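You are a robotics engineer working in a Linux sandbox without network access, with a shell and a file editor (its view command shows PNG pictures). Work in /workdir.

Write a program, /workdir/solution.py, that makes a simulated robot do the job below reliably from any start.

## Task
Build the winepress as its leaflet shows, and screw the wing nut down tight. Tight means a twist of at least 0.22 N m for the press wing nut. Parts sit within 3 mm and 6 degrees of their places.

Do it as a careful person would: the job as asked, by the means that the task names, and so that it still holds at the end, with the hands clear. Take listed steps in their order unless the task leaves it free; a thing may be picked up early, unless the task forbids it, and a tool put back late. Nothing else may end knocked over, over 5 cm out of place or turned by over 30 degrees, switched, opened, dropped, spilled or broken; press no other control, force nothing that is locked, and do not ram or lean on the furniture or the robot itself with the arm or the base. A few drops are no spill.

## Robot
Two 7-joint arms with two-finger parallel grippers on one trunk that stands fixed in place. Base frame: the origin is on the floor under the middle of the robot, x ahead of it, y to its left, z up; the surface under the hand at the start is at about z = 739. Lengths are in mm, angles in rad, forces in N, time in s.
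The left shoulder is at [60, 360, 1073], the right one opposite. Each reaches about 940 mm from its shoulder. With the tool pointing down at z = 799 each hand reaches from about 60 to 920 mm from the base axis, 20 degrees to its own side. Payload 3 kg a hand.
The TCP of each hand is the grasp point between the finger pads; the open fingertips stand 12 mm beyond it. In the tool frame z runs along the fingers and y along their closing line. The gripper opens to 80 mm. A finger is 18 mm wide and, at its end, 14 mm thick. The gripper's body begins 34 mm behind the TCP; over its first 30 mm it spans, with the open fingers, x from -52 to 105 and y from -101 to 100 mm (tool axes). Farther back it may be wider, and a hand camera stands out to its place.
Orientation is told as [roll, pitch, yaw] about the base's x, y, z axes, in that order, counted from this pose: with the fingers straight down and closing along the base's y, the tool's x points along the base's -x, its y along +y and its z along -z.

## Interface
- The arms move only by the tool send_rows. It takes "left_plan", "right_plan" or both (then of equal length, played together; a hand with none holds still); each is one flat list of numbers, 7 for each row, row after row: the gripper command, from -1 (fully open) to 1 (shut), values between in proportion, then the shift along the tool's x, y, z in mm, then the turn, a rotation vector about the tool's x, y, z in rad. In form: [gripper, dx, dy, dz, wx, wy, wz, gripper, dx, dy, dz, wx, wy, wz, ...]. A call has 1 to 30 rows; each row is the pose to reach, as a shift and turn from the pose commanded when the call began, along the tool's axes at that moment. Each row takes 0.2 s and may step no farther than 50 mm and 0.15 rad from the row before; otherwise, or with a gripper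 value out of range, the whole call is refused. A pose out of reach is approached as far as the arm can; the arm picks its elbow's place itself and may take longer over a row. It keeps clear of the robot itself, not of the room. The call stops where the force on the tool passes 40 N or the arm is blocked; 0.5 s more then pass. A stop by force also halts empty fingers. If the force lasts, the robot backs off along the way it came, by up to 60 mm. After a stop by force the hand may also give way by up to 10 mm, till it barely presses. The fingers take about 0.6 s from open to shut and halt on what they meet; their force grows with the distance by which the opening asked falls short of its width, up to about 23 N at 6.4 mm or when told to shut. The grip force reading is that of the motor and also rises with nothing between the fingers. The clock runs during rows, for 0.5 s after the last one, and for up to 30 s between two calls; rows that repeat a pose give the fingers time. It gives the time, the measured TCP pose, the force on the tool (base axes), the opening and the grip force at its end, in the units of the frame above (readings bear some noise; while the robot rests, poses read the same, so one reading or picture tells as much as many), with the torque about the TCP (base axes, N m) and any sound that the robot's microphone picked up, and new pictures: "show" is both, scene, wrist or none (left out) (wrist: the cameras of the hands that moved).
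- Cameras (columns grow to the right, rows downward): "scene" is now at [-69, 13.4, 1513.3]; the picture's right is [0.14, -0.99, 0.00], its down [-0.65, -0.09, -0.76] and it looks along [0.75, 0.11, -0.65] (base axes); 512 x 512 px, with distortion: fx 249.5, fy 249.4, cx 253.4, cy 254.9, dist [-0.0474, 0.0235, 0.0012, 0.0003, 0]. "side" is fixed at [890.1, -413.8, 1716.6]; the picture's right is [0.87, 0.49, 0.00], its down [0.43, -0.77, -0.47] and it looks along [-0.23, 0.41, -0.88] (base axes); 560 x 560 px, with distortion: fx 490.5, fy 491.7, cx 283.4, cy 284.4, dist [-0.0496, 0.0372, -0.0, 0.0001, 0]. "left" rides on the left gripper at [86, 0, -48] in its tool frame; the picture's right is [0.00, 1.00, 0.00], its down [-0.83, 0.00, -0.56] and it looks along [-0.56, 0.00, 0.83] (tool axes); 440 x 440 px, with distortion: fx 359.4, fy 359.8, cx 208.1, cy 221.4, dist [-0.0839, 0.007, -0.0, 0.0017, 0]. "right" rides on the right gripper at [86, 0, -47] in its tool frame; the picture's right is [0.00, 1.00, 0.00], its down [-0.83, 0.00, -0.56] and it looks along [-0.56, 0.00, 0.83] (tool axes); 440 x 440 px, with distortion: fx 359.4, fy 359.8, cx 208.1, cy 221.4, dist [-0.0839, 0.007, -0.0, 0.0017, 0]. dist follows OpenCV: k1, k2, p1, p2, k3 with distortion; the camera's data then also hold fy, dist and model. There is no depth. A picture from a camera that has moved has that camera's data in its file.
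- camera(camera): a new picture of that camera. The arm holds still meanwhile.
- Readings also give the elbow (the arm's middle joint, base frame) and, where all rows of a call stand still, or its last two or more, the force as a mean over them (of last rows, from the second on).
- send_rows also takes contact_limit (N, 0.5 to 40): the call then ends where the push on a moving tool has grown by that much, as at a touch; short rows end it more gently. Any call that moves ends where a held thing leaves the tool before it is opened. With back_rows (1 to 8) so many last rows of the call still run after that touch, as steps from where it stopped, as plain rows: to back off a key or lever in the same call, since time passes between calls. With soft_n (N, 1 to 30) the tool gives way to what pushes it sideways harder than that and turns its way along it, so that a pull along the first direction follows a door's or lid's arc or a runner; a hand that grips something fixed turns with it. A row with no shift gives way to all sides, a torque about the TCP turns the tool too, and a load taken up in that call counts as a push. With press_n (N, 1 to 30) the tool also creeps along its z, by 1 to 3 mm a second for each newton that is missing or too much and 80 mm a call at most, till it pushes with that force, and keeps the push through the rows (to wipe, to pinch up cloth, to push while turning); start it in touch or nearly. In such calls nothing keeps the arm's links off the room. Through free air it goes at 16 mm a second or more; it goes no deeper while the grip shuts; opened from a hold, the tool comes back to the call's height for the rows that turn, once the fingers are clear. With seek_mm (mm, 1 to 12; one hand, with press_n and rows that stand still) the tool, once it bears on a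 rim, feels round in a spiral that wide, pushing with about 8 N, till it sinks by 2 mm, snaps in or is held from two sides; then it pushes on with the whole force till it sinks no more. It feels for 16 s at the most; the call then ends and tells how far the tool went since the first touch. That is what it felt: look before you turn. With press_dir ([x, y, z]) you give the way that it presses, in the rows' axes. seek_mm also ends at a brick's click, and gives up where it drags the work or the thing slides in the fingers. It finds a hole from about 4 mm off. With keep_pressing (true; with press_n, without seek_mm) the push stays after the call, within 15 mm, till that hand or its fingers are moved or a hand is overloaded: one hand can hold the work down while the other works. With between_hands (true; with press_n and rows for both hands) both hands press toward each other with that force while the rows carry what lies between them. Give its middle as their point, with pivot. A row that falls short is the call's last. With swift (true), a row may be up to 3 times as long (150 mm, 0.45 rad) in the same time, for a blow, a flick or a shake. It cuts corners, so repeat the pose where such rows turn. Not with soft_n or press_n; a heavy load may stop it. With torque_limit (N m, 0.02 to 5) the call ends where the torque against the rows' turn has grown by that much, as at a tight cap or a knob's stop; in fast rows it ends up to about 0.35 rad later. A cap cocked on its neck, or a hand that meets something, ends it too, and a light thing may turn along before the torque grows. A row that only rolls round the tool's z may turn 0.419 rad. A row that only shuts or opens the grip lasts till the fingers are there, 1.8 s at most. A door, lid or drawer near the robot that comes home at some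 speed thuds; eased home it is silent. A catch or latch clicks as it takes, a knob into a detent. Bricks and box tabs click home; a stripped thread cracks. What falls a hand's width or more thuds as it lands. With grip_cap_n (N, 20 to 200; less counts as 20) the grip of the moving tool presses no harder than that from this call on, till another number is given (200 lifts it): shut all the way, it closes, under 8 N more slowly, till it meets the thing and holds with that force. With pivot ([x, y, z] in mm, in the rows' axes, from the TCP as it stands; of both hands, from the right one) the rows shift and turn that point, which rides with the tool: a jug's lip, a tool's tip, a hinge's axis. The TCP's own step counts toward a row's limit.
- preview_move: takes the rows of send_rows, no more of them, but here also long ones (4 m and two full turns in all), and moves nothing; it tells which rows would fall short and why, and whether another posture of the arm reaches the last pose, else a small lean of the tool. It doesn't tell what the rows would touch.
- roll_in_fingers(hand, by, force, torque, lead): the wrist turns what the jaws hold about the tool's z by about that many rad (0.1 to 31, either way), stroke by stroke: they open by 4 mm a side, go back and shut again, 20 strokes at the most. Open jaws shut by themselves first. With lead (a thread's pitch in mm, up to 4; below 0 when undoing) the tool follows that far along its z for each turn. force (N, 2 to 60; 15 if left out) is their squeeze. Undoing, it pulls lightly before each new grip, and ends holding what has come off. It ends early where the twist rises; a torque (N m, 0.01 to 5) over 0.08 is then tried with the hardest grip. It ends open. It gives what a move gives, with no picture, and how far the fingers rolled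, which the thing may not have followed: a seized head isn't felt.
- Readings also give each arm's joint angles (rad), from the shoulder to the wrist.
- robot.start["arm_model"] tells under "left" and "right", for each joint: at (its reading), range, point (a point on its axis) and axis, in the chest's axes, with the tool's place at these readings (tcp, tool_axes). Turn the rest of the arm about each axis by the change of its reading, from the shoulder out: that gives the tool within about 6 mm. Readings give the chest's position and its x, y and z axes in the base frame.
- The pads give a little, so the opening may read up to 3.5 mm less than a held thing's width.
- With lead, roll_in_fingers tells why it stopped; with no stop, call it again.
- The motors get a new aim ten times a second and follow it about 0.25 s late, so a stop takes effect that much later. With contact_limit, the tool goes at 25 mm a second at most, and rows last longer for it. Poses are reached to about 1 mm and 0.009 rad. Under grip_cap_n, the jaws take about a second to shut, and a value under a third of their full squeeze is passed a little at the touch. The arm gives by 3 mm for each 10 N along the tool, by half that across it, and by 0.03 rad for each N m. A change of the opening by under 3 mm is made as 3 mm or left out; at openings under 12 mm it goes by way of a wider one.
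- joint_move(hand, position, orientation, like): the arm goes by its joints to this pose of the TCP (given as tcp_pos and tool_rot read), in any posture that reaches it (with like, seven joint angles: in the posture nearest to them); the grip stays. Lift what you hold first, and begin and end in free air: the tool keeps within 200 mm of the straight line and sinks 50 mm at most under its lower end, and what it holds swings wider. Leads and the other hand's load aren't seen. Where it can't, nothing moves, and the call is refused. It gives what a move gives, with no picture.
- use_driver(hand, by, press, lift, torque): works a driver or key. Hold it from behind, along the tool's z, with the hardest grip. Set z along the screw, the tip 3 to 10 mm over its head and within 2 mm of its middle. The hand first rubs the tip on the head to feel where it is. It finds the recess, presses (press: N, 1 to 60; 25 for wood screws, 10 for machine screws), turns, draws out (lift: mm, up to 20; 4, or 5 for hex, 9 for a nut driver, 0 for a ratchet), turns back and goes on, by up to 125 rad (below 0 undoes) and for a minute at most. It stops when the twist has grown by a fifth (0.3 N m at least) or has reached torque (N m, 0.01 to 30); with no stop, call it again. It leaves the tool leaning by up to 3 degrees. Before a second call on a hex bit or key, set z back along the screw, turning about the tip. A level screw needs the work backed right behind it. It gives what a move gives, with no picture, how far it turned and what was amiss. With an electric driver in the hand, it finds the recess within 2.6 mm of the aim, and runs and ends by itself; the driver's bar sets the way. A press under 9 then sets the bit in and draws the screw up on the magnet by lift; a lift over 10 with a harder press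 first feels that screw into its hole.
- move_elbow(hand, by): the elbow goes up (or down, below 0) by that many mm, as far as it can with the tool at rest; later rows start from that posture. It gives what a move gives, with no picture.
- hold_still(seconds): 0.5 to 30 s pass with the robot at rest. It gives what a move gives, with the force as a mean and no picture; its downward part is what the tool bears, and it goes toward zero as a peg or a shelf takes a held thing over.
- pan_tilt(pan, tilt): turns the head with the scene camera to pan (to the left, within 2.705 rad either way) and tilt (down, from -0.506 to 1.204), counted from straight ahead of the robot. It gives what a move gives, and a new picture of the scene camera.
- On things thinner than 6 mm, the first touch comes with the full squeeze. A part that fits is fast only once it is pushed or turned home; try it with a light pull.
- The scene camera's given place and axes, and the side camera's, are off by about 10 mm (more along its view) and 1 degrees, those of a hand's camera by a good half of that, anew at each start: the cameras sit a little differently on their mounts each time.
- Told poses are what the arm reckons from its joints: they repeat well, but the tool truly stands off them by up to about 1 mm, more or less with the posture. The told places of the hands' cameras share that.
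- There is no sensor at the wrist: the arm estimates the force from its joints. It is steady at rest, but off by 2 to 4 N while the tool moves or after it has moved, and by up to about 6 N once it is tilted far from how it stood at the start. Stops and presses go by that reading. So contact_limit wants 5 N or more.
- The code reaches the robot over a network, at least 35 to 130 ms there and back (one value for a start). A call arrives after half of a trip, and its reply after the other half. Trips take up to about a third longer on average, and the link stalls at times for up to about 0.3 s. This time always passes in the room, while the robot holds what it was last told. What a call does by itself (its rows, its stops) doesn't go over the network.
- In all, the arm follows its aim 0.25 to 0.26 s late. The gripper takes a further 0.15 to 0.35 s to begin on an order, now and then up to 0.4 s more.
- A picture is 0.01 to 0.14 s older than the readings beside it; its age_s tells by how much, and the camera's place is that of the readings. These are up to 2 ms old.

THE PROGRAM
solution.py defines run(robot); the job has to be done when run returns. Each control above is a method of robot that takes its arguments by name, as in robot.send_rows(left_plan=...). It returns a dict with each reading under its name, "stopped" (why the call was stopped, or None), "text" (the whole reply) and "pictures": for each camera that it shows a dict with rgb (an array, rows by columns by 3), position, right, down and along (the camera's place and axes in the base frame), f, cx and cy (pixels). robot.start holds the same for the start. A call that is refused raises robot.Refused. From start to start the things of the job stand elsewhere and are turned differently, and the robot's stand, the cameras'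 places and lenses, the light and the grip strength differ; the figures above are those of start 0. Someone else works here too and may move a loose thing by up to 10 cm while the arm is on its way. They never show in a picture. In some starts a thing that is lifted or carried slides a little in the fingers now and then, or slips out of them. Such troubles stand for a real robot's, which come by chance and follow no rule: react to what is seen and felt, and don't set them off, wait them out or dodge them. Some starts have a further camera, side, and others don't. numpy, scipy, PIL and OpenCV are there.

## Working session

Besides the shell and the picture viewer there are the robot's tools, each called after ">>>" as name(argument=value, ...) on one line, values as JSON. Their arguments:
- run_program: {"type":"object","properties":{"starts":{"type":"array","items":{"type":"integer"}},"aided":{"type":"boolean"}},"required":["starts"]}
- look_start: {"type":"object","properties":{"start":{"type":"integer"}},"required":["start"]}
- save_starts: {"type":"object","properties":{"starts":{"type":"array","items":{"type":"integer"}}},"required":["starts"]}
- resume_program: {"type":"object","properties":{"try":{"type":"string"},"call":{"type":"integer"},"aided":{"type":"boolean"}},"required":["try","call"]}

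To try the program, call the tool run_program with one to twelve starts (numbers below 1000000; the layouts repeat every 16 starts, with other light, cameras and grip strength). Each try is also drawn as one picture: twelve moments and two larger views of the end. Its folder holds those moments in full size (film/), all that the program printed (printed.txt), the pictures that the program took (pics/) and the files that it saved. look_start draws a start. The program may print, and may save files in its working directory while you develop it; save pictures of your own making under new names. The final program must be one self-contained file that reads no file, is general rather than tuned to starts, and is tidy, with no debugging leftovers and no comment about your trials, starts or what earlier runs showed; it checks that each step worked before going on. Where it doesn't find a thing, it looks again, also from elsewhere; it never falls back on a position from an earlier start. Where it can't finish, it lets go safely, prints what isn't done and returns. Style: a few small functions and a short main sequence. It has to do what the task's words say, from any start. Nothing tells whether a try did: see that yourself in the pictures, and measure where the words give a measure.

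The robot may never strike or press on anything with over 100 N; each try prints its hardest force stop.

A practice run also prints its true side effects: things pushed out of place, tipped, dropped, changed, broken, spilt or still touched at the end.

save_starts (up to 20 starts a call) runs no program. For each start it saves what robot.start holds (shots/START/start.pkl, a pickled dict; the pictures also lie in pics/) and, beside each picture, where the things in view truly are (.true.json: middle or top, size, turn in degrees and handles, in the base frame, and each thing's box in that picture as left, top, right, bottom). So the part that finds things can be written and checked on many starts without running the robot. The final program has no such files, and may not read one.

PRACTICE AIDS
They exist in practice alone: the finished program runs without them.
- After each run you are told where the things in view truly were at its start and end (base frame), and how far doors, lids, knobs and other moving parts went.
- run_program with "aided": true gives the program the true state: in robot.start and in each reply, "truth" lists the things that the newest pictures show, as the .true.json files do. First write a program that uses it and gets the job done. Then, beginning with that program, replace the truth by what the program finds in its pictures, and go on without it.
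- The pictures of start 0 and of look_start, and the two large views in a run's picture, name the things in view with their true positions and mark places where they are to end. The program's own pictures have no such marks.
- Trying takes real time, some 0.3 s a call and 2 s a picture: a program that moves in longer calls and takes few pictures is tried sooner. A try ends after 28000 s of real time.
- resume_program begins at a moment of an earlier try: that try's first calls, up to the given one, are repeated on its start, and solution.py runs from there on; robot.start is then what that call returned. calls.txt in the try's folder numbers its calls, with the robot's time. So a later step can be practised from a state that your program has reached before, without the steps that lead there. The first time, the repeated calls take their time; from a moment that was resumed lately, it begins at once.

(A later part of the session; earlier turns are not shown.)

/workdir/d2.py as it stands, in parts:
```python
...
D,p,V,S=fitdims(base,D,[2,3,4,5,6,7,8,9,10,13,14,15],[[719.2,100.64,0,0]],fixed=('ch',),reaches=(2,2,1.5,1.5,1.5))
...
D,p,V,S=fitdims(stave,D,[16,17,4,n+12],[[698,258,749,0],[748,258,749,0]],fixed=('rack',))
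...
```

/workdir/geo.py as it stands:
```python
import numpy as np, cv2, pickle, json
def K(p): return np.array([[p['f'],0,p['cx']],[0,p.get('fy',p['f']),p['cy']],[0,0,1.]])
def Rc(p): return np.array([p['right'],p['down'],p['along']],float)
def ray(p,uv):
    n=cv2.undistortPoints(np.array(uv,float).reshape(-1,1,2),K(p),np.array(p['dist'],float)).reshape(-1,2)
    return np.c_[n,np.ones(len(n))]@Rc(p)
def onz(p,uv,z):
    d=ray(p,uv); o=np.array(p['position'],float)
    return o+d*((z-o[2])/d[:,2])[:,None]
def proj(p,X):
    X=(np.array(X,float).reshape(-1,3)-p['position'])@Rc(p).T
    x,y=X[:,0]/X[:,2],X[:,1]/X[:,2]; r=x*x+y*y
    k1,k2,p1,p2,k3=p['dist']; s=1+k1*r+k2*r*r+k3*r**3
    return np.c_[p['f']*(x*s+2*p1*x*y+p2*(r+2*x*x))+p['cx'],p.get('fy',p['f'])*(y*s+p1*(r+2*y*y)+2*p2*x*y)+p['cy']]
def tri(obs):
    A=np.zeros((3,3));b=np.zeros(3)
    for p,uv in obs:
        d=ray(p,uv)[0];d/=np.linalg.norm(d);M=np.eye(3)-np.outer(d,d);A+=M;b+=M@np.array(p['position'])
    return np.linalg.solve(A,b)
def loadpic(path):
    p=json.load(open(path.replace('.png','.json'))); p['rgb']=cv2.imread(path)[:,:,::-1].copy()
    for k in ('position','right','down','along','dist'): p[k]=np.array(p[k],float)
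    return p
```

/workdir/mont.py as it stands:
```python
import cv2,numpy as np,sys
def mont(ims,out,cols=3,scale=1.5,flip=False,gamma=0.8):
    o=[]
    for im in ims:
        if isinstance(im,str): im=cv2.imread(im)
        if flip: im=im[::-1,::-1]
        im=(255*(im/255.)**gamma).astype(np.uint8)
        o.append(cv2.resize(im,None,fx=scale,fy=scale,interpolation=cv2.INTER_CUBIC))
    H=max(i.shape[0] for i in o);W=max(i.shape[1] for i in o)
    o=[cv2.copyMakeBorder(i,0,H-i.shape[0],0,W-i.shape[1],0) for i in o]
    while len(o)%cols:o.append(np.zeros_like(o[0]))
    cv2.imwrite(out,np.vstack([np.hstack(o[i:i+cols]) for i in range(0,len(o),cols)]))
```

View /workdir/v/leaf.png

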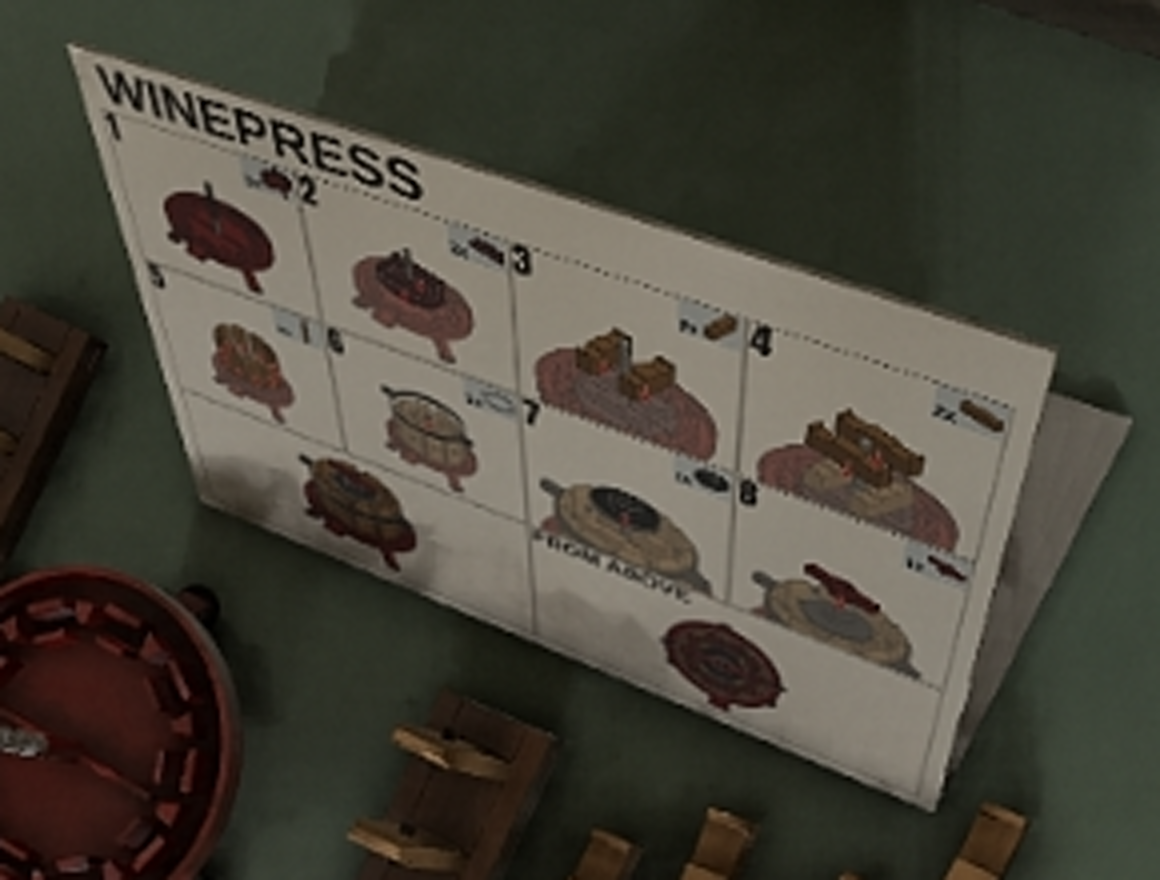

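```bash
cd /workdir; cat > lay.py <<'E'
import json,glob,numpy as np
for s in range(16):
    th={}
    best=None
    for f in glob.glob(f'shots/{s}/pics/*.true.json'):
        for t in json.load(open(f))['things']:
            th[(t['name'],tuple(t['centre']))]=t
    g=lambda n:sorted([(int(t['centre'][0]),int(t['centre'][1]),int(t['yaw'])) for t in th.values() if n in t['name']],key=lambda a:a[1])
    st=g('stave'); R=sorted([a for a in st if a[1]<100]); L=sorted([a for a in st if a[1]>100])
    print(s,'R',R[0],R[-1][:2],'L',L[0],L[-1][:2],'H',g('hoop'),'Bo',g('board'),'Bl',g('block'))
E
python lay.py
```

```text
0 R (615, -104, 4) (815, -91) L (698, 258, 0) (898, 256) H [(721, 433, -22)] Bo [(560, -244, -89), (661, -220, -77)] Bl [(807, -278, -12), (806, -223, 8), (771, -175, 3)]
1 R (678, -82, 7) (877, -57) L (611, 275, -7) (810, 251) H [(694, 479, 1)] Bo [(689, -208, -104), (603, -160, -86)] Bl [(793, -271, 8), (799, -220, -7), (806, -159, 9)]
2 R (665, -55, -3) (864, -65) L (576, 301, 3) (776, 311) H [(641, 454, -5)] Bo [(701, -248, -87), (573, -188, -108)] Bl [(799, -286, -4), (791, -231, -5), (830, -167, -22)]
3 R (608, -103, 1) (808, -100) L (655, 284, 1) (855, 288) H [(660, 479, -6)] Bo [(571, -254, -77), (674, -238, -92)] Bl [(783, -274, -12), (804, -225, -7), (825, -166, 7)]
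4 R (580, -77, -6) (779, -96) L (563, 287, 1) (762, 291) H [(699, 491, -10)] Bo [(691, -243, -85), (602, -229, -77)] Bl [(827, -282, 5), (828, -220, 1), (821, -165, -10)]
5 R (662, -57, -5) (861, -73) L (626, 307, -9) (824, 275) H [(719, 440, 0)] Bo [(673, -205, -90), (575, -142, -81)] Bl [(844, -245, 10), (783, -198, -3), (798, -155, -5)]
6 R (661, -51, -5) (860, -69) L (597, 287, -6) (796, 267) H [(734, 451, 1)] Bo [(592, -228, -84), (669, -214, -88)] Bl [(779, -282, -2), (777, -235, 1), (828, -159, -31)]
7 R (658, -77, 8) (856, -49) L (669, 298, 3) (868, 310) H [(662, 488, -11)] Bo [(680, -214, -94), (571, -177, -99)] Bl [(781, -274, 1), (833, -220, 21), (821, -156, -12)]
8 R (653, -106, 15) (846, -54) L (598, 303, -10) (795, 269) H [(672, 461, 14)] Bo [(685, -215, -90), (567, -137, -96)] Bl [(817, -274, -6), (802, -232, 3), (839, -183, -3)]
9 R (628, -81, -5) (828, -98) L (599, 305, -13) (795, 261) H [(645, 471, 9)] Bo [(682, -258, -107), (583, -228, -97)] Bl [(804, -278, 5), (838, -226, -7), (746, -168, 5)]
10 R (623, -103, 1) (823, -99) L (665, 296, -10) (862, 261) H [(687, 455, 1)] Bo [(598, -233, -84), (691, -216, -84)] Bl [(830, -288, 0), (790, -222, 0), (816, -178, -5)]
11 R (662, -59, -9) (860, -89) L (610, 266, -1) (809, 262) H [(669, 474, 9)] Bo [(587, -242, -82), (702, -227, -86)] Bl [(793, -285, 0), (842, -236, 4), (857, -177, -7)]
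12 R (590, -106, 0) (790, -107) L (655, 278, 5) (855, 297) H [(649, 484, 8)] Bo [(594, -257, -76), (690, -227, -79)] Bl [(811, -289, -2), (784, -233, 3), (793, -167, -1)]
13 R (635, -92, 9) (832, -63) L (590, 261, -2) (789, 252) H [(642, 432, -4)] Bo [(698, -236, -84), (590, -228, -73)] Bl [(804, -283, 7), (801, -225, 4), (828, -174, 10)]
14 R (572, -105, 11) (768, -66) L (589, 254, 12) (785, 294) H [(690, 456, -9)] Bo [(685, -222, -91), (595, -215, -90)] Bl [(778, -288, 1), (790, -222, 0), (782, -177, -12)]
15 R (563, -93, -1) (763, -96) L (581, 306, -9) (779, 275) H [(637, 462, 4)] Bo [(685, -215, -90), (599, -208, -106)] Bl [(817, -283, 0), (813, -230, 10), (786, -174, -18)]
```

```bash
cd /workdir; df -h . | tail -1; ls runs/004_start16 runs/004_start16/pics; cat runs/004_start16/calls.txt | cut -c1-200 | head; cat runs/004_start16/pics/001_left.json | head -c 700; echo; head -c 600 runs/004_start16/solution.py; python - <<'E'
import pickle,cv2
from mont import mont
ims=[]
for s in (16,19):
    L=pickle.load(open(f'runs/004_start{s}/log.pkl','rb'))
    ims+=[l[2]['rgb'][:,:,::-1] for l in L]
mont(ims,'v/a.png',4,.9,flip=True)
E
```

```text
/dev/vda        252G  1.7G   80G   3% /
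runs/004_start16:
calls.txt
film
film.png
log.pkl
pics
printed.txt
solution.py

runs/004_start16/pics:
000_left.json
000_left.png
000_right.json
000_right.png
000_scene.json
000_scene.png
000_side.json
000_side.png
006_left.json
006_left.png
009_left.json
009_left.png
014_right.json
014_right.png
018_right.json
018_right.png
1 1.4 s send_rows
2 2.7 s send_rows
3 4.9 s send_rows
4 6.0 s hold_still
5 6.1 s camera
6 8.9 s send_rows
7 9.9 s hold_still
8 10.0 s camera
9 13.0 s send_rows
10 15.1 s send_rows

import numpy as np, cv2, pickle
from scipy.spatial.transform import Rotation as Rot
R0=np.diag([-1.,1,-1])
def rot(rpy): return Rot.from_euler('xyz',rpy).as_matrix()@R0
class Bot:
    def __init__(s,robot):
        s.r=robot; s.last=dict(robot.start); s.grip={'left':-1.,'right':-1.}; s.log=[]
    def take(s,rep):
        s.last.update(rep); return rep
    def pose(s,h): return np.array(s.last[h+'_tcp_pos'],float),rot(s.last[h+'_tool_rot'])
    def rows(s,h,pts,step=45,turn=0.14):
        p0,Q0=s.pose(h); p,Q=p0,Q0; out=[]
        for q,R in pts:
            q=np.array(q,float); R=Q if R is Noncat: runs/004_start16/pics/001_left.json: No such file or directory
```

View /workdir/v/a.png

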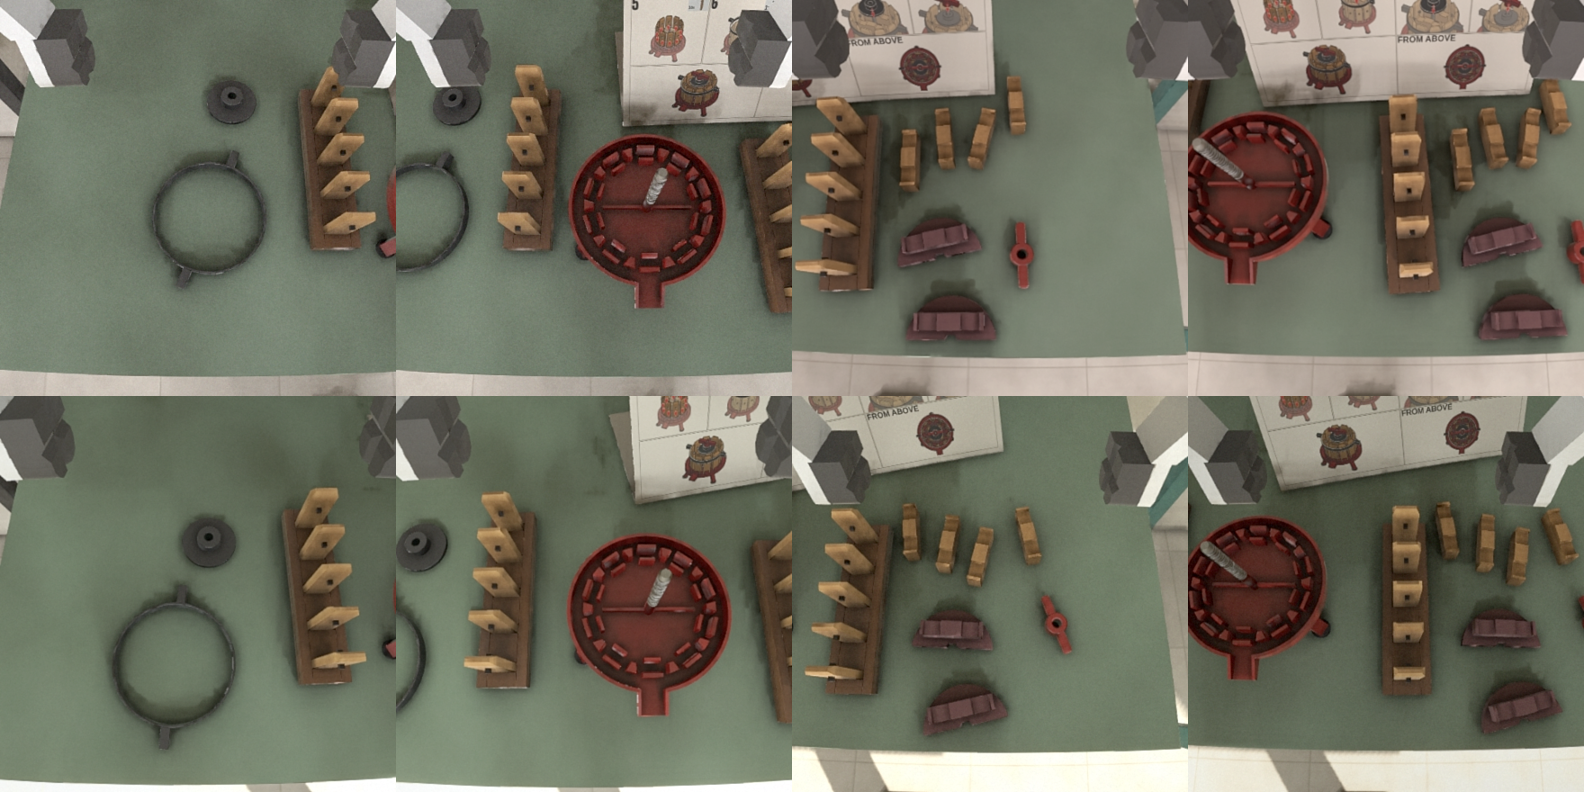

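```bash
mkdir -p /workdir/src /workdir/old; cd /workdir; mv ba.py d2.py ortho.py lay.py old/; cat > src/a_geometry.py <<'E'
"""Builds the winepress from its parts and screws the wing nut down.

Things are found by fitting their known shapes to the edges in the hand cameras' pictures. Each
part is carried along a path that is checked against all else, and is looked at once it is placed.
Lengths are in mm, angles in rad; a pose is a 4 x 4 matrix in the base frame.
"""
from itertools import product

import cv2
import numpy as np
from numpy import pi
from numpy.linalg import inv, norm
from scipy.spatial import ConvexHull
from scipy.spatial.transform import Rotation

# ------------------------------------------------------------------------------------------ poses

DOWN = np.diag([-1.0, 1.0, -1.0])


def spin(vector):
    return Rotation.from_rotvec(vector).as_matrix()


def twist(pose):
    return Rotation.from_matrix(pose[:3, :3]).as_rotvec()


def frame(place=(0, 0, 0), axes=np.eye(3)):
    pose = np.eye(4)
    pose[:3, :3], pose[:3, 3] = axes, place
    return pose


def upright(x=0, y=0, z=0, yaw=0):
    return frame((x, y, z), spin([0, 0, yaw]))


def nudge(step):
    return frame(step[:3], spin(step[3:]))


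def raised(pose, by):
    return upright(z=by) @ pose


def apply(pose, points):
    return np.asarray(points, float) @ pose[:3, :3].T + pose[:3, 3]


def wrap(angle):
    return (angle + pi) % (2 * pi) - pi


def yaw_and_lean(axes):
    """Splits a rotation into a turn about z and a following turn about a level axis."""
    lean = np.cross([0, 0, 1], axes[:, 2])
    lean *= np.arctan2(norm(lean), axes[2, 2]) / max(norm(lean), 1e-9)
    level = spin(-lean) @ axes
    return np.arctan2(level[1, 0], level[0, 0]), lean


def apart(a, b):
    """The distance and the angle between two poses."""
    return norm(a[:3, 3] - b[:3, 3]), norm(twist(inv(a) @ b))


# ----------------------------------------------------------------------------------------- solids


def loft(*levels):
    """The corners of a stack of rectangles, each given as z, x0, x1, y0, y1."""
    return np.array([(x, y, z) for z, x0, x1, y0, y1 in levels for x in (x0, x1) for y in (y0, y1)], float)


def box(x0, x1, y0, y1, z0, z1):
    return loft((z0, x0, x1, y0, y1), (z1, x0, x1, y0, y1))


def prism(outline, z0, z1):
    return np.array([(x, y, z) for x, y in outline for z in (z0, z1)], float)


def lathe(*levels, angles=np.arange(36) * pi / 18):
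    """The corners of a turned body, with each level given as z, radius."""
    return np.array([(r * np.cos(a), r * np.sin(a), z) for z, r in levels for a in angles])


def ring(r0, r1, z0, z1, gap=0.0):
    angles = np.linspace(gap - pi, pi - gap, 49)
    return [lathe((z0, r0), (z0, r1), (z1, r0), (z1, r1), angles=angles[i:i + 2]) for i in range(48)]


def turned(corners, yaw):
    return apply(upright(yaw=yaw), corners)


class Shape:
    """A union of convex solids with points along their edges; blind solids only hide things."""

    def __init__(self, solids, blind=(), pitch=2.5):
        hulls = [ConvexHull(corners) for corners in [*solids, *blind]]
        planes = [np.unique(hull.equations.round(4), axis=0) for hull in hulls]
        self.corners = [hull.points for hull in hulls]
        self.planes = np.vstack(planes).astype(np.float32)
        self.firsts = np.cumsum([0] + [len(p) for p in planes[:-1]])
        self.radius = norm(np.vstack(self.corners), axis=1).max()
        rows = np.array([row for hull in hulls[:len(solids)] for row in self.edge_rows(hull, pitch)])
        point, _, n1, n2 = np.hsplit(rows, 4)
        cos = (n1 * n2).sum(1, keepdims=True)
        in1, in2 = (n2 - cos * n1) / np.sqrt(1 - cos ** 2), (n1 - cos * n2) / np.sqrt(1 - cos ** 2)
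        seam = self.holds(point + 0.6 * in1 - 0.15 * n1) | self.holds(point + 0.6 * in2 - 0.15 * n2)
        keep = ~(seam | self.holds(point + 0.15 * (n1 + n2)))
        self.points, self.tangents, self.n1, self.n2 = np.hsplit(rows[keep], 4)
        self.sharp = cos[keep, 0] < 0.93

    @staticmethod
    def edge_rows(hull, pitch):
        """Yields points on the hull's edges, each with its tangent and the two faces' normals."""
        for face, corner in product(range(len(hull.simplices)), range(3)):
            other = hull.neighbors[face, corner]
            n1, n2 = hull.equations[[face, other], :3]
            if other > face and n1 @ n2 < 0.9999:
                a, b = hull.points[np.delete(hull.simplices[face], corner)]
                count = round(norm(b - a) / pitch)
                for i in range(count):
                    yield [*(a + (b - a) * (i + 0.5) / count), *((b - a) / norm(b - a)), *n1, *n2]

    def heights(self, points):
        return points.astype(np.float32) @ self.planes[:, :3].T + self.planes[:, 3]

    def holds(self, points, margin=0.0):
        return (np.maximum.reduceat(self.heights(points), self.firsts, axis=1) < margin).any(1)

    def hides(self, eye, points):
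        """Which of the points the shape hides from the eye."""
        a, b = self.heights(points) + 0.08, self.heights(eye[None])
        with np.errstate(divide="ignore", invalid="ignore"):
            t = a / (a - b)
        enter = np.maximum.reduceat(np.where(a > 0, np.where(b > 0, 9, t), 0), self.firsts, axis=1)
        leave = np.minimum.reduceat(np.where((a <= 0) & (b > 0), t, 1), self.firsts, axis=1)
        return (enter < leave).any(1)


E
cat > src/d_arm.py <<'E'
# ------------------------------------------------------------------------------------------- arms

SIDES = {"left": 1, "right": -1}
CAMERA_PLACE = np.array([86.0, 0.0, -47.5])
CAMERA_SLANT = 0.597


class Trouble(Exception):
    """A step did not work."""


def tool_pose(place, yaw, lean=(0, 0, 0)):
    return frame(place, spin(lean) @ spin([0, 0, yaw]) @ DOWN)


def viewpoint(target, distance, yaw, slant):
    """The tool pose from which its camera sees the target, slant rad off the plumb line."""
    heading = spin([0, 0, yaw])
    axes = heading @ spin([0, CAMERA_SLANT - slant, 0]) @ DOWN
    eye = np.asarray(target) - distance * heading @ [np.sin(slant), 0, -np.cos(slant)]
    return frame(eye - axes @ CAMERA_PLACE, axes)


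class Hand:
    """One arm with its gripper and camera."""

    def __init__(self, robot, side):
        self.robot, self.side, self.sign = robot, side, SIDES[side]
        self.reading = dict(robot.start)
        self.shoulder = np.add(self.reading["chest position"], [60, 360 * self.sign, 0])
        self.aim = self.pose
        self.opening = 80.0
        self.mount = np.eye(4)

    def read(self, name):
        return np.array(self.reading[f"{self.side}_{name}"], float)

    @property
    def pose(self):
        return frame(self.read("tcp_pos"), Rotation.from_euler("xyz", self.read("tool_rot")).as_matrix() @ DOWN)

    @property
    def gap(self):
        return float(self.read("finger_gap"))

    def call(self, control, **arguments):
        reply = getattr(self.robot, control)(**arguments)
        self.reading.update(reply)
        return reply

    def wrist_turn(self, pose):
        """The tool's yaw counted from the middle of the wrist's range, that middle, and the lean."""
        x, y, _ = pose[:3, 3] - self.shoulder
        middle = np.arctan2(y, x) - 0.785 * self.sign
        yaw, lean = yaw_and_lean(pose[:3, :3] @ DOWN)
        return wrap(yaw - middle), middle, lean

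    def spare_reach(self, pose):
        """By how much the arm could still stretch at this pose."""
        arm = pose[:3, 3] - 207 * pose[:3, 2] - self.shoulder
        along = arm @ pose[:3, 2]
        return 719.4 - np.hypot(np.sqrt(arm @ arm - along ** 2) - 88, along)

    def reaches(self, pose):
        return self.spare_reach(pose) > 8 and abs(self.wrist_turn(pose)[0]) < 2.45

    def between(self, a, b, step, turn):
        """Poses from after a up to b, turning the way that the wrist allows."""
        (turn_a, middle_a, lean_a), (turn_b, middle_b, lean_b) = self.wrist_turn(a), self.wrist_turn(b)
        yaw, by = turn_a + middle_a, turn_b + middle_b - turn_a - middle_a
        count = int(max(apart(a, b)[0] / step, np.hypot(by, norm(lean_b - lean_a)) / turn)) + 1
        return [tool_pose(a[:3, 3] + t * (b - a)[:3, 3], yaw + t * by, lean_a + t * (lean_b - lean_a))
                for t in np.arange(1, count + 1) / count]

    def play(self, poses, **options):
        """Runs through the poses; returns why the arm stopped early, or None."""
        for first in range(0, len(poses), 30):
            batch = poses[first:first + 30]
            steps = [inv(self.aim) @ pose for pose in batch]
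            rows = [float(v) for s in steps for v in (1 - self.opening / 40, *s[:3, 3], *twist(s))]
            reply = self.call("send_rows", **{f"{self.side}_plan": rows}, **options)
            distance, angle = apart(self.pose, batch[-1])
            stopped = reply["stopped"] or ("it fell short" if distance > 8 or angle > 0.08 else None)
            self.aim = self.pose if stopped else batch[-1]
            if stopped:
                return stopped
        return None

    def move(self, *targets, step=40.0, turn=0.14):
        poses = [self.aim]
        for target in targets:
            poses += self.between(poses[-1], target, step, turn) + [target]
        stopped = self.play(poses[1:])
        if stopped:
            raise Trouble(f"the {self.side} arm stopped on its way: {stopped}")

    def set_opening(self, opening):
        self.opening = float(np.clip(opening, 0, 80))
        self.play([self.aim] * 2)

    def look(self):
        self.call("hold_still", seconds=0.5)
        picture = self.call("camera", camera=self.side)["pictures"][self.side]
        return View(picture, self)


E
cat > devlib.py <<'E'
import pickle, cv2, numpy as np, time
class Recorder:
    """Wraps the robot; keeps every call and reply."""
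    def __init__(s,robot):
        s._r=robot; s.start=robot.start; s.Refused=robot.Refused; s.calls=[]; s.marks=[]
    def __getattr__(s,name):
        f=getattr(s._r,name)
        def g(**kw):
            try: rep=f(**kw)
            except s.Refused as e:
                s.calls.append((name,kw,('refused',str(e)))); raise
            s.calls.append((name,kw,pack(rep))); return rep
        return g
    def save(s,path='rec.pkl'): pickle.dump((pack(s.start),s.calls,s.marks),open(path,'wb'))
def pack(rep):
    rep=dict(rep)
    if rep.get('pictures'): rep['pictures']={c:{**p,'rgb':cv2.imencode('.png',np.ascontiguousarray(p['rgb']))[1]} for c,p in rep['pictures'].items()}
    return rep
def unpack(rep):
    rep=dict(rep)
    if rep.get('pictures'): rep['pictures']={c:{**p,'rgb':cv2.imdecode(p['rgb'],1)} for c,p in rep['pictures'].items()}
    return rep
class Diverged(BaseException): pass
class Player:
    class Refused(Exception): pass
    def __init__(s,path,at=0):
        st,s.calls,s.marks=pickle.load(open(path,'rb')); s.start=unpack(st); s.i=at
    def __getattr__(s,name):
        def g(**kw):
            if s.i>=len(s.calls) or s.calls[s.i][0]!=name: raise Diverged(f'call {s.i+1}: {name}')
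            rep=s.calls[s.i][2]; s.i+=1
            if isinstance(rep,tuple): raise s.Refused(rep[1])
            return unpack(rep)
        return g
E
cat > t_collect.py <<'E'
class View:
    def __init__(s,p,h): pass
def run(robot):
    rec=Recorder(robot)
    try:
        for side in SIDES:
            h=Hand(rec,side); s=h.sign
            for t in ([(750,430),(750,150)] if s>0 else [(720,-300),(720,-80)]):
                h.move(viewpoint((*t,750),460,0,.3)); h.look()
            c=np.array([719,100,815.]); az=np.arctan2(*(c-h.shoulder)[1::-1])
            for y,d,sl in [(0,340,.5),(1.15,250,.85),(0,270,.6),(-1.15,250,.85),(0,250,.95)]:
                T=viewpoint(c,d,az+y,sl); print(side,y,T[:3,3].round(),round(h.spare_reach(T)),h.reaches(T))
                if h.reaches(T): h.move(T); h.look()
            if s>0:
                r=rec.preview_move(left_plan=[-1,0,0,0,0,0,0,-1,-400,0,0,0,0,0,-1,0,0,0,0,0,3.]); print(r)
            h.move(tool_pose((430,470*s,1080),0))
    finally: rec.save()
E
cat src/a_geometry.py src/d_arm.py devlib.py t_collect.py > solution.py; python -c "import solution"
```

```text
(no output)
```

>>> run_program(starts=[20,21,22,23,24,25])

```text
start 20: the program ran to its end; ended at 56 s after 45 calls; force stops 0; side effects: none; picture: runs/007_start20/film.png
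truly, at the start (base frame, mm): press stave middle [563.0, 287.0, 798.0], turned 1.0 degrees; press stave middle [613.0, 288.0, 798.0], turned 1.0 degrees; press stave middle [663.0, 289.0, 798.0], turned 1.0 degrees; press stave middle [713.0, 290.0, 798.0], turned 1.0 degrees; press stave middle [762.0, 291.0, 798.0], turned 1.0 degrees; press stave middle [580.0, -77.0, 798.0], turned -6.0 degrees; press stave middle [630.0, -81.0, 798.0], turned -6.0 degrees; press stave middle [680.0, -86.0, 798.0], turned -6.0 degrees; press stave middle [729.0, -91.0, 798.0], turned -6.0 degrees; press stave middle [779.0, -96.0, 798.0], turned -6.0 degrees; press hoop middle [699.0, 491.0, 747.0], turned -10.0 degrees; half moon board middle [602.0, -229.0, 756.0], turned -77.0 degrees; half moon board middle [691.0, -243.0, 756.0], turned -85.0 degrees; notched press block middle [821.0, -165.0, 754.0], turned -10.0 degrees; notched press block middle [828.0, -220.0, 754.0], turned 1.0 degrees; notched press block middle [827.0, -282.0, 754.0], turned 5.0 degrees
truly, at the end (base frame, mm): press stave middle [563.0, 287.0, 798.0], turned 1.0 degrees; press stave middle [613.0, 288.0, 798.0], turned 1.0 degrees; press stave middle [663.0, 289.0, 798.0], turned 1.0 degrees; press stave middle [713.0, 290.0, 798.0], turned 1.0 degrees; press stave middle [762.0, 291.0, 798.0], turned 1.0 degrees; press stave middle [580.0, -77.0, 798.0], turned -6.0 degrees; press stave middle [630.0, -81.0, 798.0], turned -6.0 degrees; press stave middle [680.0, -86.0, 798.0], turned -6.0 degrees; press stave middle [729.0, -91.0, 798.0], turned -6.0 degrees; press stave middle [779.0, -96.0, 798.0], turned -6.0 degrees; press hoop middle [699.0, 491.0, 747.0], turned -10.0 degrees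; half moon board middle [602.0, -229.0, 756.0], turned -77.0 degrees; half moon board middle [691.0, -243.0, 756.0], turned -85.0 degrees; notched press block middle [821.0, -165.0, 754.0], turned -10.0 degrees; notched press block middle [828.0, -220.0, 754.0], turned 1.0 degrees; notched press block middle [827.0, -282.0, 754.0], turned 5.0 degrees
left 0 [ 643.  130. 1058.] 126 True
left 1.15 [653.  35. 956.] 139 True
left 0 [657. 124. 991.] 152 True
left -1.15 [715. 193. 956.] 139 True
left 0 [620. 139. 946.] 270 True
{'stopped': None, 'text': 'left hand would fall short: row 2, 3 (row 2: the arm is stretched; short by 124.0 mm and 0.0 rad; another posture of the arm reaches the last pose)', 'left hand would fall short': 'row 2, 3 (row 2: the arm is stretched; short by 124.0 mm and 0.0 rad; another posture of the arm reaches the last pose)', 'pictures': {}}
right 0 [ 652.   53. 1058.] 36 True
right 1.15 [736.   9. 956.] 47 True
right 0 [665.  62. 991.] 59 True
right -1.15 [640. 148. 956.] 47 True
right 0 [632.  39. 946.] 175 True

start 21: the program ran to its end; ended at 54 s after 45 calls; force stops 0; side effects: none; picture: runs/007_start21/film.png
truly, at the start (base frame, mm): press stave middle [626.0, 307.0, 798.0], turned -9.0 degrees; press stave middle [675.0, 299.0, 798.0], turned -9.0 degrees; press stave middle [725.0, 291.0, 798.0], turned -9.0 degrees; press stave middle [774.0, 283.0, 798.0], turned -9.0 degrees; press stave middle [824.0, 275.0, 798.0], turned -9.0 degrees; press stave middle [662.0, -57.0, 798.0], turned -5.0 degrees; press stave middle [712.0, -61.0, 798.0], turned -5.0 degrees; press stave middle [762.0, -65.0, 798.0], turned -5.0 degrees; press stave middle [811.0, -69.0, 798.0], turned -5.0 degrees; press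 stave middle [861.0, -73.0, 798.0], turned -5.0 degrees; press hoop middle [719.0, 440.0, 747.0], turned 0.0 degrees; half moon board middle [575.0, -142.0, 756.0], turned -81.0 degrees; half moon board middle [673.0, -205.0, 756.0], turned -90.0 degrees; notched press block middle [798.0, -155.0, 754.0], turned -5.0 degrees; notched press block middle [783.0, -198.0, 754.0], turned -3.0 degrees; notched press block middle [844.0, -245.0, 754.0], turned 10.0 degrees
truly, at the end (base frame, mm): press stave middle [626.0, 307.0, 798.0], turned -9.0 degrees; press stave middle [675.0, 299.0, 798.0], turned -9.0 degrees; press stave middle [725.0, 291.0, 798.0], turned -9.0 degrees; press stave middle [774.0, 283.0, 798.0], turned -9.0 degrees; press stave middle [824.0, 275.0, 798.0], turned -9.0 degrees; press stave middle [662.0, -57.0, 798.0], turned -5.0 degrees; press stave middle [712.0, -61.0, 798.0], turned -5.0 degrees; press stave middle [762.0, -65.0, 798.0], turned -5.0 degrees; press stave middle [811.0, -69.0, 798.0], turned -5.0 degrees; press stave middle [861.0, -73.0, 798.0], turned -5.0 degrees; press hoop middle [719.0, 440.0, 747.0], turned 0.0 degrees; half moon board middle [575.0, -142.0, 756.0], turned -81.0 degrees; half moon board middle [673.0, -205.0, 756.0], turned -90.0 degrees; notched press block middle [798.0, -155.0, 754.0], turned -5.0 degrees; notched press block middle [783.0, -198.0, 754.0], turned -3.0 degrees; notched press block middle [844.0, -245.0, 754.0], turned 10.0 degrees
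left 0 [ 643.  130. 1058.] 126 True
left 1.15 [653.  35. 956.] 139 True
left 0 [657. 124. 991.] 152 True
left -1.15 [715. 193. 956.] 139 True
left 0 [620. 139. 946.] 270 True
{'stopped': None, 'text': 'left hand would fall short: row 2, 3 (row 2: the arm is stretched; short by 124.0 mm and 0.0 rad; another posture of the arm reaches the last pose)', 'left hand would fall short': 'row 2, 3 (row 2: the arm is stretched; short by 124.0 mm and 0.0 rad; another posture of the arm reaches the last pose)', 'pictures': {}}
right 0 [ 652.   53. 1058.] 36 True
right 1.15 [736.   9. 956.] 46 True
right 0 [665.  62. 991.] 59 True
right -1.15 [640. 148. 956.] 46 True
right 0 [632.  39. 946.] 175 True

start 22: the program ran to its end; ended at 57 s after 45 calls; force stops 0; side effects: none; picture: runs/007_start22/film.png
truly, at the start (base frame, mm): press stave middle [597.0, 287.0, 798.0], turned -6.0 degrees; press stave middle [646.0, 282.0, 798.0], turned -6.0 degrees; press stave middle [696.0, 277.0, 798.0], turned -6.0 degrees; press stave middle [746.0, 272.0, 798.0], turned -6.0 degrees; press stave middle [796.0, 267.0, 798.0], turned -6.0 degrees; press stave middle [661.0, -51.0, 798.0], turned -5.0 degrees; press stave middle [711.0, -56.0, 798.0], turned -5.0 degrees; press stave middle [760.0, -60.0, 798.0], turned -5.0 degrees; press stave middle [810.0, -64.0, 798.0], turned -5.0 degrees; press stave middle [860.0, -69.0, 798.0], turned -5.0 degrees; press hoop middle [734.0, 451.0, 747.0], turned 1.0 degrees; half moon board middle [592.0, -228.0, 756.0], turned -84.0 degrees; half moon board middle [669.0, -214.0, 756.0], turned -88.0 degrees; notched press block middle [828.0, -159.0, 754.0], turned -31.0 degrees; notched press block middle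 [777.0, -235.0, 754.0], turned 1.0 degrees; notched press block middle [779.0, -282.0, 754.0], turned -2.0 degrees
truly, at the end (base frame, mm): press stave middle [597.0, 287.0, 798.0], turned -6.0 degrees; press stave middle [646.0, 282.0, 798.0], turned -6.0 degrees; press stave middle [696.0, 277.0, 798.0], turned -6.0 degrees; press stave middle [746.0, 272.0, 798.0], turned -6.0 degrees; press stave middle [796.0, 267.0, 798.0], turned -6.0 degrees; press stave middle [661.0, -51.0, 798.0], turned -5.0 degrees; press stave middle [711.0, -56.0, 798.0], turned -5.0 degrees; press stave middle [760.0, -60.0, 798.0], turned -5.0 degrees; press stave middle [810.0, -64.0, 798.0], turned -5.0 degrees; press stave middle [860.0, -69.0, 798.0], turned -5.0 degrees; press hoop middle [734.0, 451.0, 747.0], turned 1.0 degrees; half moon board middle [592.0, -228.0, 756.0], turned -84.0 degrees; half moon board middle [669.0, -214.0, 756.0], turned -88.0 degrees; notched press block middle [828.0, -159.0, 754.0], turned -31.0 degrees; notched press block middle [777.0, -235.0, 754.0], turned 1.0 degrees; notched press block middle [779.0, -282.0, 754.0], turned -2.0 degrees
left 0 [ 643.  130. 1058.] 126 True
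left 1.15 [653.  35. 956.] 139 True
left 0 [657. 124. 991.] 152 True
left -1.15 [715. 193. 956.] 139 True
left 0 [620. 139. 946.] 270 True
{'stopped': None, 'text': 'left hand would fall short: row 2, 3 (row 2: the arm is stretched; short by 123.0 mm and 0.0 rad; another posture of the arm reaches the last pose)', 'left hand would fall short': 'row 2, 3 (row 2: the arm is stretched; short by 123.0 mm and 0.0 rad; another posture of the arm reaches the last pose)', 'pictures': {}}
right 0 [ 652.   53. 1058.] 36 True
right 1.15 [736.   9. 956.] 47 True
right 0 [665.  62. 991.] 59 True
right -1.15 [640. 148. 956.] 47 True
right 0 [632.  39. 946.] 175 True

start 23: the program ran to its end; ended at 55 s after 45 calls; force stops 0; side effects: none; picture: runs/007_start23/film.png
truly, at the start (base frame, mm): press stave middle [669.0, 298.0, 798.0], turned 3.0 degrees; press stave middle [718.0, 301.0, 798.0], turned 3.0 degrees; press stave middle [768.0, 304.0, 798.0], turned 3.0 degrees; press stave middle [818.0, 307.0, 798.0], turned 3.0 degrees; press stave middle [868.0, 310.0, 798.0], turned 3.0 degrees; press stave middle [658.0, -77.0, 798.0], turned 8.0 degrees; press stave middle [707.0, -70.0, 798.0], turned 8.0 degrees; press stave middle [757.0, -63.0, 798.0], turned 8.0 degrees; press stave middle [806.0, -56.0, 798.0], turned 8.0 degrees; press stave middle [856.0, -49.0, 798.0], turned 8.0 degrees; press hoop middle [662.0, 488.0, 747.0], turned -11.0 degrees; half moon board middle [571.0, -177.0, 756.0], turned -99.0 degrees; half moon board middle [680.0, -214.0, 756.0], turned -94.0 degrees; notched press block middle [821.0, -156.0, 754.0], turned -12.0 degrees; notched press block middle [833.0, -220.0, 754.0], turned 21.0 degrees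; notched press block middle [781.0, -274.0, 754.0], turned 1.0 degrees
truly, at the end (base frame, mm): press stave middle [669.0, 298.0, 798.0], turned 3.0 degrees; press stave middle [718.0, 301.0, 798.0], turned 3.0 degrees; press stave middle [768.0, 304.0, 798.0], turned 3.0 degrees; press stave middle [818.0, 307.0, 798.0], turned 3.0 degrees; press stave middle [868.0, 310.0, 798.0], turned 3.0 degrees; press stave middle [658.0, -77.0, 798.0], turned 8.0 degrees; press stave middle [707.0, -70.0, 798.0], turned 8.0 degrees; press stave middle [757.0, -63.0, 798.0], turned 8.0 degrees; press stave middle [806.0, -56.0, 798.0], turned 8.0 degrees; press stave middle [856.0, -49.0, 798.0], turned 8.0 degrees; press hoop middle [662.0, 488.0, 747.0], turned -11.0 degrees; half moon board middle [571.0, -177.0, 756.0], turned -99.0 degrees; half moon board middle [680.0, -214.0, 756.0], turned -94.0 degrees; notched press block middle [821.0, -156.0, 754.0], turned -12.0 degrees; notched press block middle [833.0, -220.0, 754.0], turned 21.0 degrees; notched press block middle [781.0, -274.0, 754.0], turned 1.0 degrees
left 0 [ 643.  130. 1058.] 126 True
left 1.15 [653.  35. 956.] 139 True
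left 0 [657. 124. 991.] 152 True
left -1.15 [715. 193. 956.] 139 True
left 0 [620. 139. 946.] 270 True
{'stopped': None, 'text': 'left hand would fall short: row 2, 3 (row 2: the arm is stretched; short by 124.0 mm and 0.0 rad; another posture of the arm reaches the last pose)', 'left hand would fall short': 'row 2, 3 (row 2: the arm is stretched; short by 124.0 mm and 0.0 rad; another posture of the arm reaches the last pose)', 'pictures': {}}
right 0 [ 652.   53. 1058.] 36 True
right 1.15 [736.   9. 956.] 47 True
right 0 [665.  62. 991.] 59 True
right -1.15 [640. 148. 956.] 47 True
right 0 [632.  39. 946.] 175 True

start 24: the program ran to its end; ended at 59 s after 45 calls; force stops 0; side effects: none; picture: runs/007_start24/film.png
truly, at the start (base frame, mm): press stave middle [598.0, 303.0, 798.0], turned -10.0 degrees; press stave middle [647.0, 295.0, 798.0], turned -10.0 degrees; press stave middle [697.0, 286.0, 798.0], turned -10.0 degrees; press stave middle [746.0, 278.0, 798.0], turned -10.0 degrees; press stave middle [795.0, 269.0, 798.0], turned -10.0 degrees; press stave middle [653.0, -106.0, 798.0], turned 15.0 degrees; press stave middle [701.0, -93.0, 798.0], turned 15.0 degrees; press stave middle [749.0, -80.0, 798.0], turned 15.0 degrees; press stave middle [798.0, -67.0, 798.0], turned 15.0 degrees; press stave middle [846.0, -54.0, 798.0], turned 15.0 degrees; press hoop middle [672.0, 461.0, 747.0], turned 14.0 degrees; half moon board middle [567.0, -137.0, 756.0], turned -96.0 degrees; half moon board middle [685.0, -215.0, 756.0], turned -90.0 degrees; notched press block middle [839.0, -183.0, 754.0], turned -3.0 degrees; notched press block middle [802.0, -232.0, 754.0], turned 3.0 degrees; notched press block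 middle [817.0, -274.0, 754.0], turned -6.0 degrees
truly, at the end (base frame, mm): press stave middle [598.0, 303.0, 798.0], turned -10.0 degrees; press stave middle [647.0, 295.0, 798.0], turned -10.0 degrees; press stave middle [697.0, 286.0, 798.0], turned -10.0 degrees; press stave middle [746.0, 278.0, 798.0], turned -10.0 degrees; press stave middle [795.0, 269.0, 798.0], turned -10.0 degrees; press stave middle [653.0, -106.0, 798.0], turned 15.0 degrees; press stave middle [701.0, -93.0, 798.0], turned 15.0 degrees; press stave middle [749.0, -80.0, 798.0], turned 15.0 degrees; press stave middle [798.0, -67.0, 798.0], turned 15.0 degrees; press stave middle [846.0, -54.0, 798.0], turned 15.0 degrees; press hoop middle [672.0, 461.0, 747.0], turned 14.0 degrees; half moon board middle [567.0, -137.0, 756.0], turned -96.0 degrees; half moon board middle [685.0, -215.0, 756.0], turned -90.0 degrees; notched press block middle [839.0, -183.0, 754.0], turned -3.0 degrees; notched press block middle [802.0, -232.0, 754.0], turned 3.0 degrees; notched press block middle [817.0, -274.0, 754.0], turned -6.0 degrees
left 0 [ 643.  130. 1058.] 126 True
left 1.15 [653.  35. 956.] 139 True
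left 0 [657. 124. 991.] 152 True
left -1.15 [715. 193. 956.] 139 True
left 0 [620. 139. 946.] 270 True
{'stopped': None, 'text': 'left hand would fall short: row 2, 3 (row 2: the arm is stretched; short by 124.0 mm and 0.0 rad; another posture of the arm reaches the last pose)', 'left hand would fall short': 'row 2, 3 (row 2: the arm is stretched; short by 124.0 mm and 0.0 rad; another posture of the arm reaches the last pose)', 'pictures': {}}
right 0 [ 652.   53. 1058.] 36 True
right 1.15 [736.   9. 956.] 47 True
right 0 [665.  62. 991.] 59 True
right -1.15 [640. 148. 956.] 47 True
right 0 [632.  39. 946.] 175 True

start 25: the program ran to its end; ended at 55 s after 45 calls; force stops 0; side effects: none; picture: runs/007_start25/film.png
truly, at the start (base frame, mm): press stave middle [599.0, 305.0, 798.0], turned -13.0 degrees; press stave middle [648.0, 294.0, 798.0], turned -13.0 degrees; press stave middle [697.0, 283.0, 798.0], turned -13.0 degrees; press stave middle [746.0, 272.0, 798.0], turned -13.0 degrees; press stave middle [795.0, 261.0, 798.0], turned -13.0 degrees; press stave middle [628.0, -81.0, 798.0], turned -5.0 degrees; press stave middle [678.0, -85.0, 798.0], turned -5.0 degrees; press stave middle [728.0, -90.0, 798.0], turned -5.0 degrees; press stave middle [778.0, -94.0, 798.0], turned -5.0 degrees; press stave middle [828.0, -98.0, 798.0], turned -5.0 degrees; press hoop middle [645.0, 471.0, 747.0], turned 9.0 degrees; half moon board middle [583.0, -228.0, 756.0], turned -97.0 degrees; half moon board middle [682.0, -258.0, 756.0], turned -107.0 degrees; notched press block middle [746.0, -168.0, 754.0], turned 5.0 degrees; notched press block middle [838.0, -226.0, 754.0], turned -7.0 degrees; notched press block middle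 [804.0, -278.0, 754.0], turned 5.0 degrees
truly, at the end (base frame, mm): press stave middle [599.0, 305.0, 798.0], turned -13.0 degrees; press stave middle [648.0, 294.0, 798.0], turned -13.0 degrees; press stave middle [697.0, 283.0, 798.0], turned -13.0 degrees; press stave middle [746.0, 272.0, 798.0], turned -13.0 degrees; press stave middle [795.0, 261.0, 798.0], turned -13.0 degrees; press stave middle [628.0, -81.0, 798.0], turned -5.0 degrees; press stave middle [678.0, -85.0, 798.0], turned -5.0 degrees; press stave middle [728.0, -90.0, 798.0], turned -5.0 degrees; press stave middle [778.0, -94.0, 798.0], turned -5.0 degrees; press stave middle [828.0, -98.0, 798.0], turned -5.0 degrees; press hoop middle [645.0, 471.0, 747.0], turned 9.0 degrees; half moon board middle [583.0, -228.0, 756.0], turned -97.0 degrees; half moon board middle [682.0, -258.0, 756.0], turned -107.0 degrees; notched press block middle [746.0, -168.0, 754.0], turned 5.0 degrees; notched press block middle [838.0, -226.0, 754.0], turned -7.0 degrees; notched press block middle [804.0, -278.0, 754.0], turned 5.0 degrees
left 0 [ 643.  130. 1058.] 126 True
left 1.15 [653.  35. 956.] 139 True
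left 0 [657. 124. 991.] 152 True
left -1.15 [715. 193. 956.] 139 True
left 0 [620. 139. 946.] 270 True
{'stopped': None, 'text': 'left hand would fall short: row 2, 3 (row 2: the arm is stretched; short by 124.0 mm and 0.0 rad; another posture of the arm reaches the last pose)', 'left hand would fall short': 'row 2, 3 (row 2: the arm is stretched; short by 124.0 mm and 0.0 rad; another posture of the arm reaches the last pose)', 'pictures': {}}
right 0 [ 652.   53. 1058.] 36 True
right 1.15 [736.   9. 956.] 46 True
right 0 [665.  62. 991.] 59 True
right -1.15 [640. 148. 956.] 46 True
right 0 [632.  39. 946.] 175 True
```

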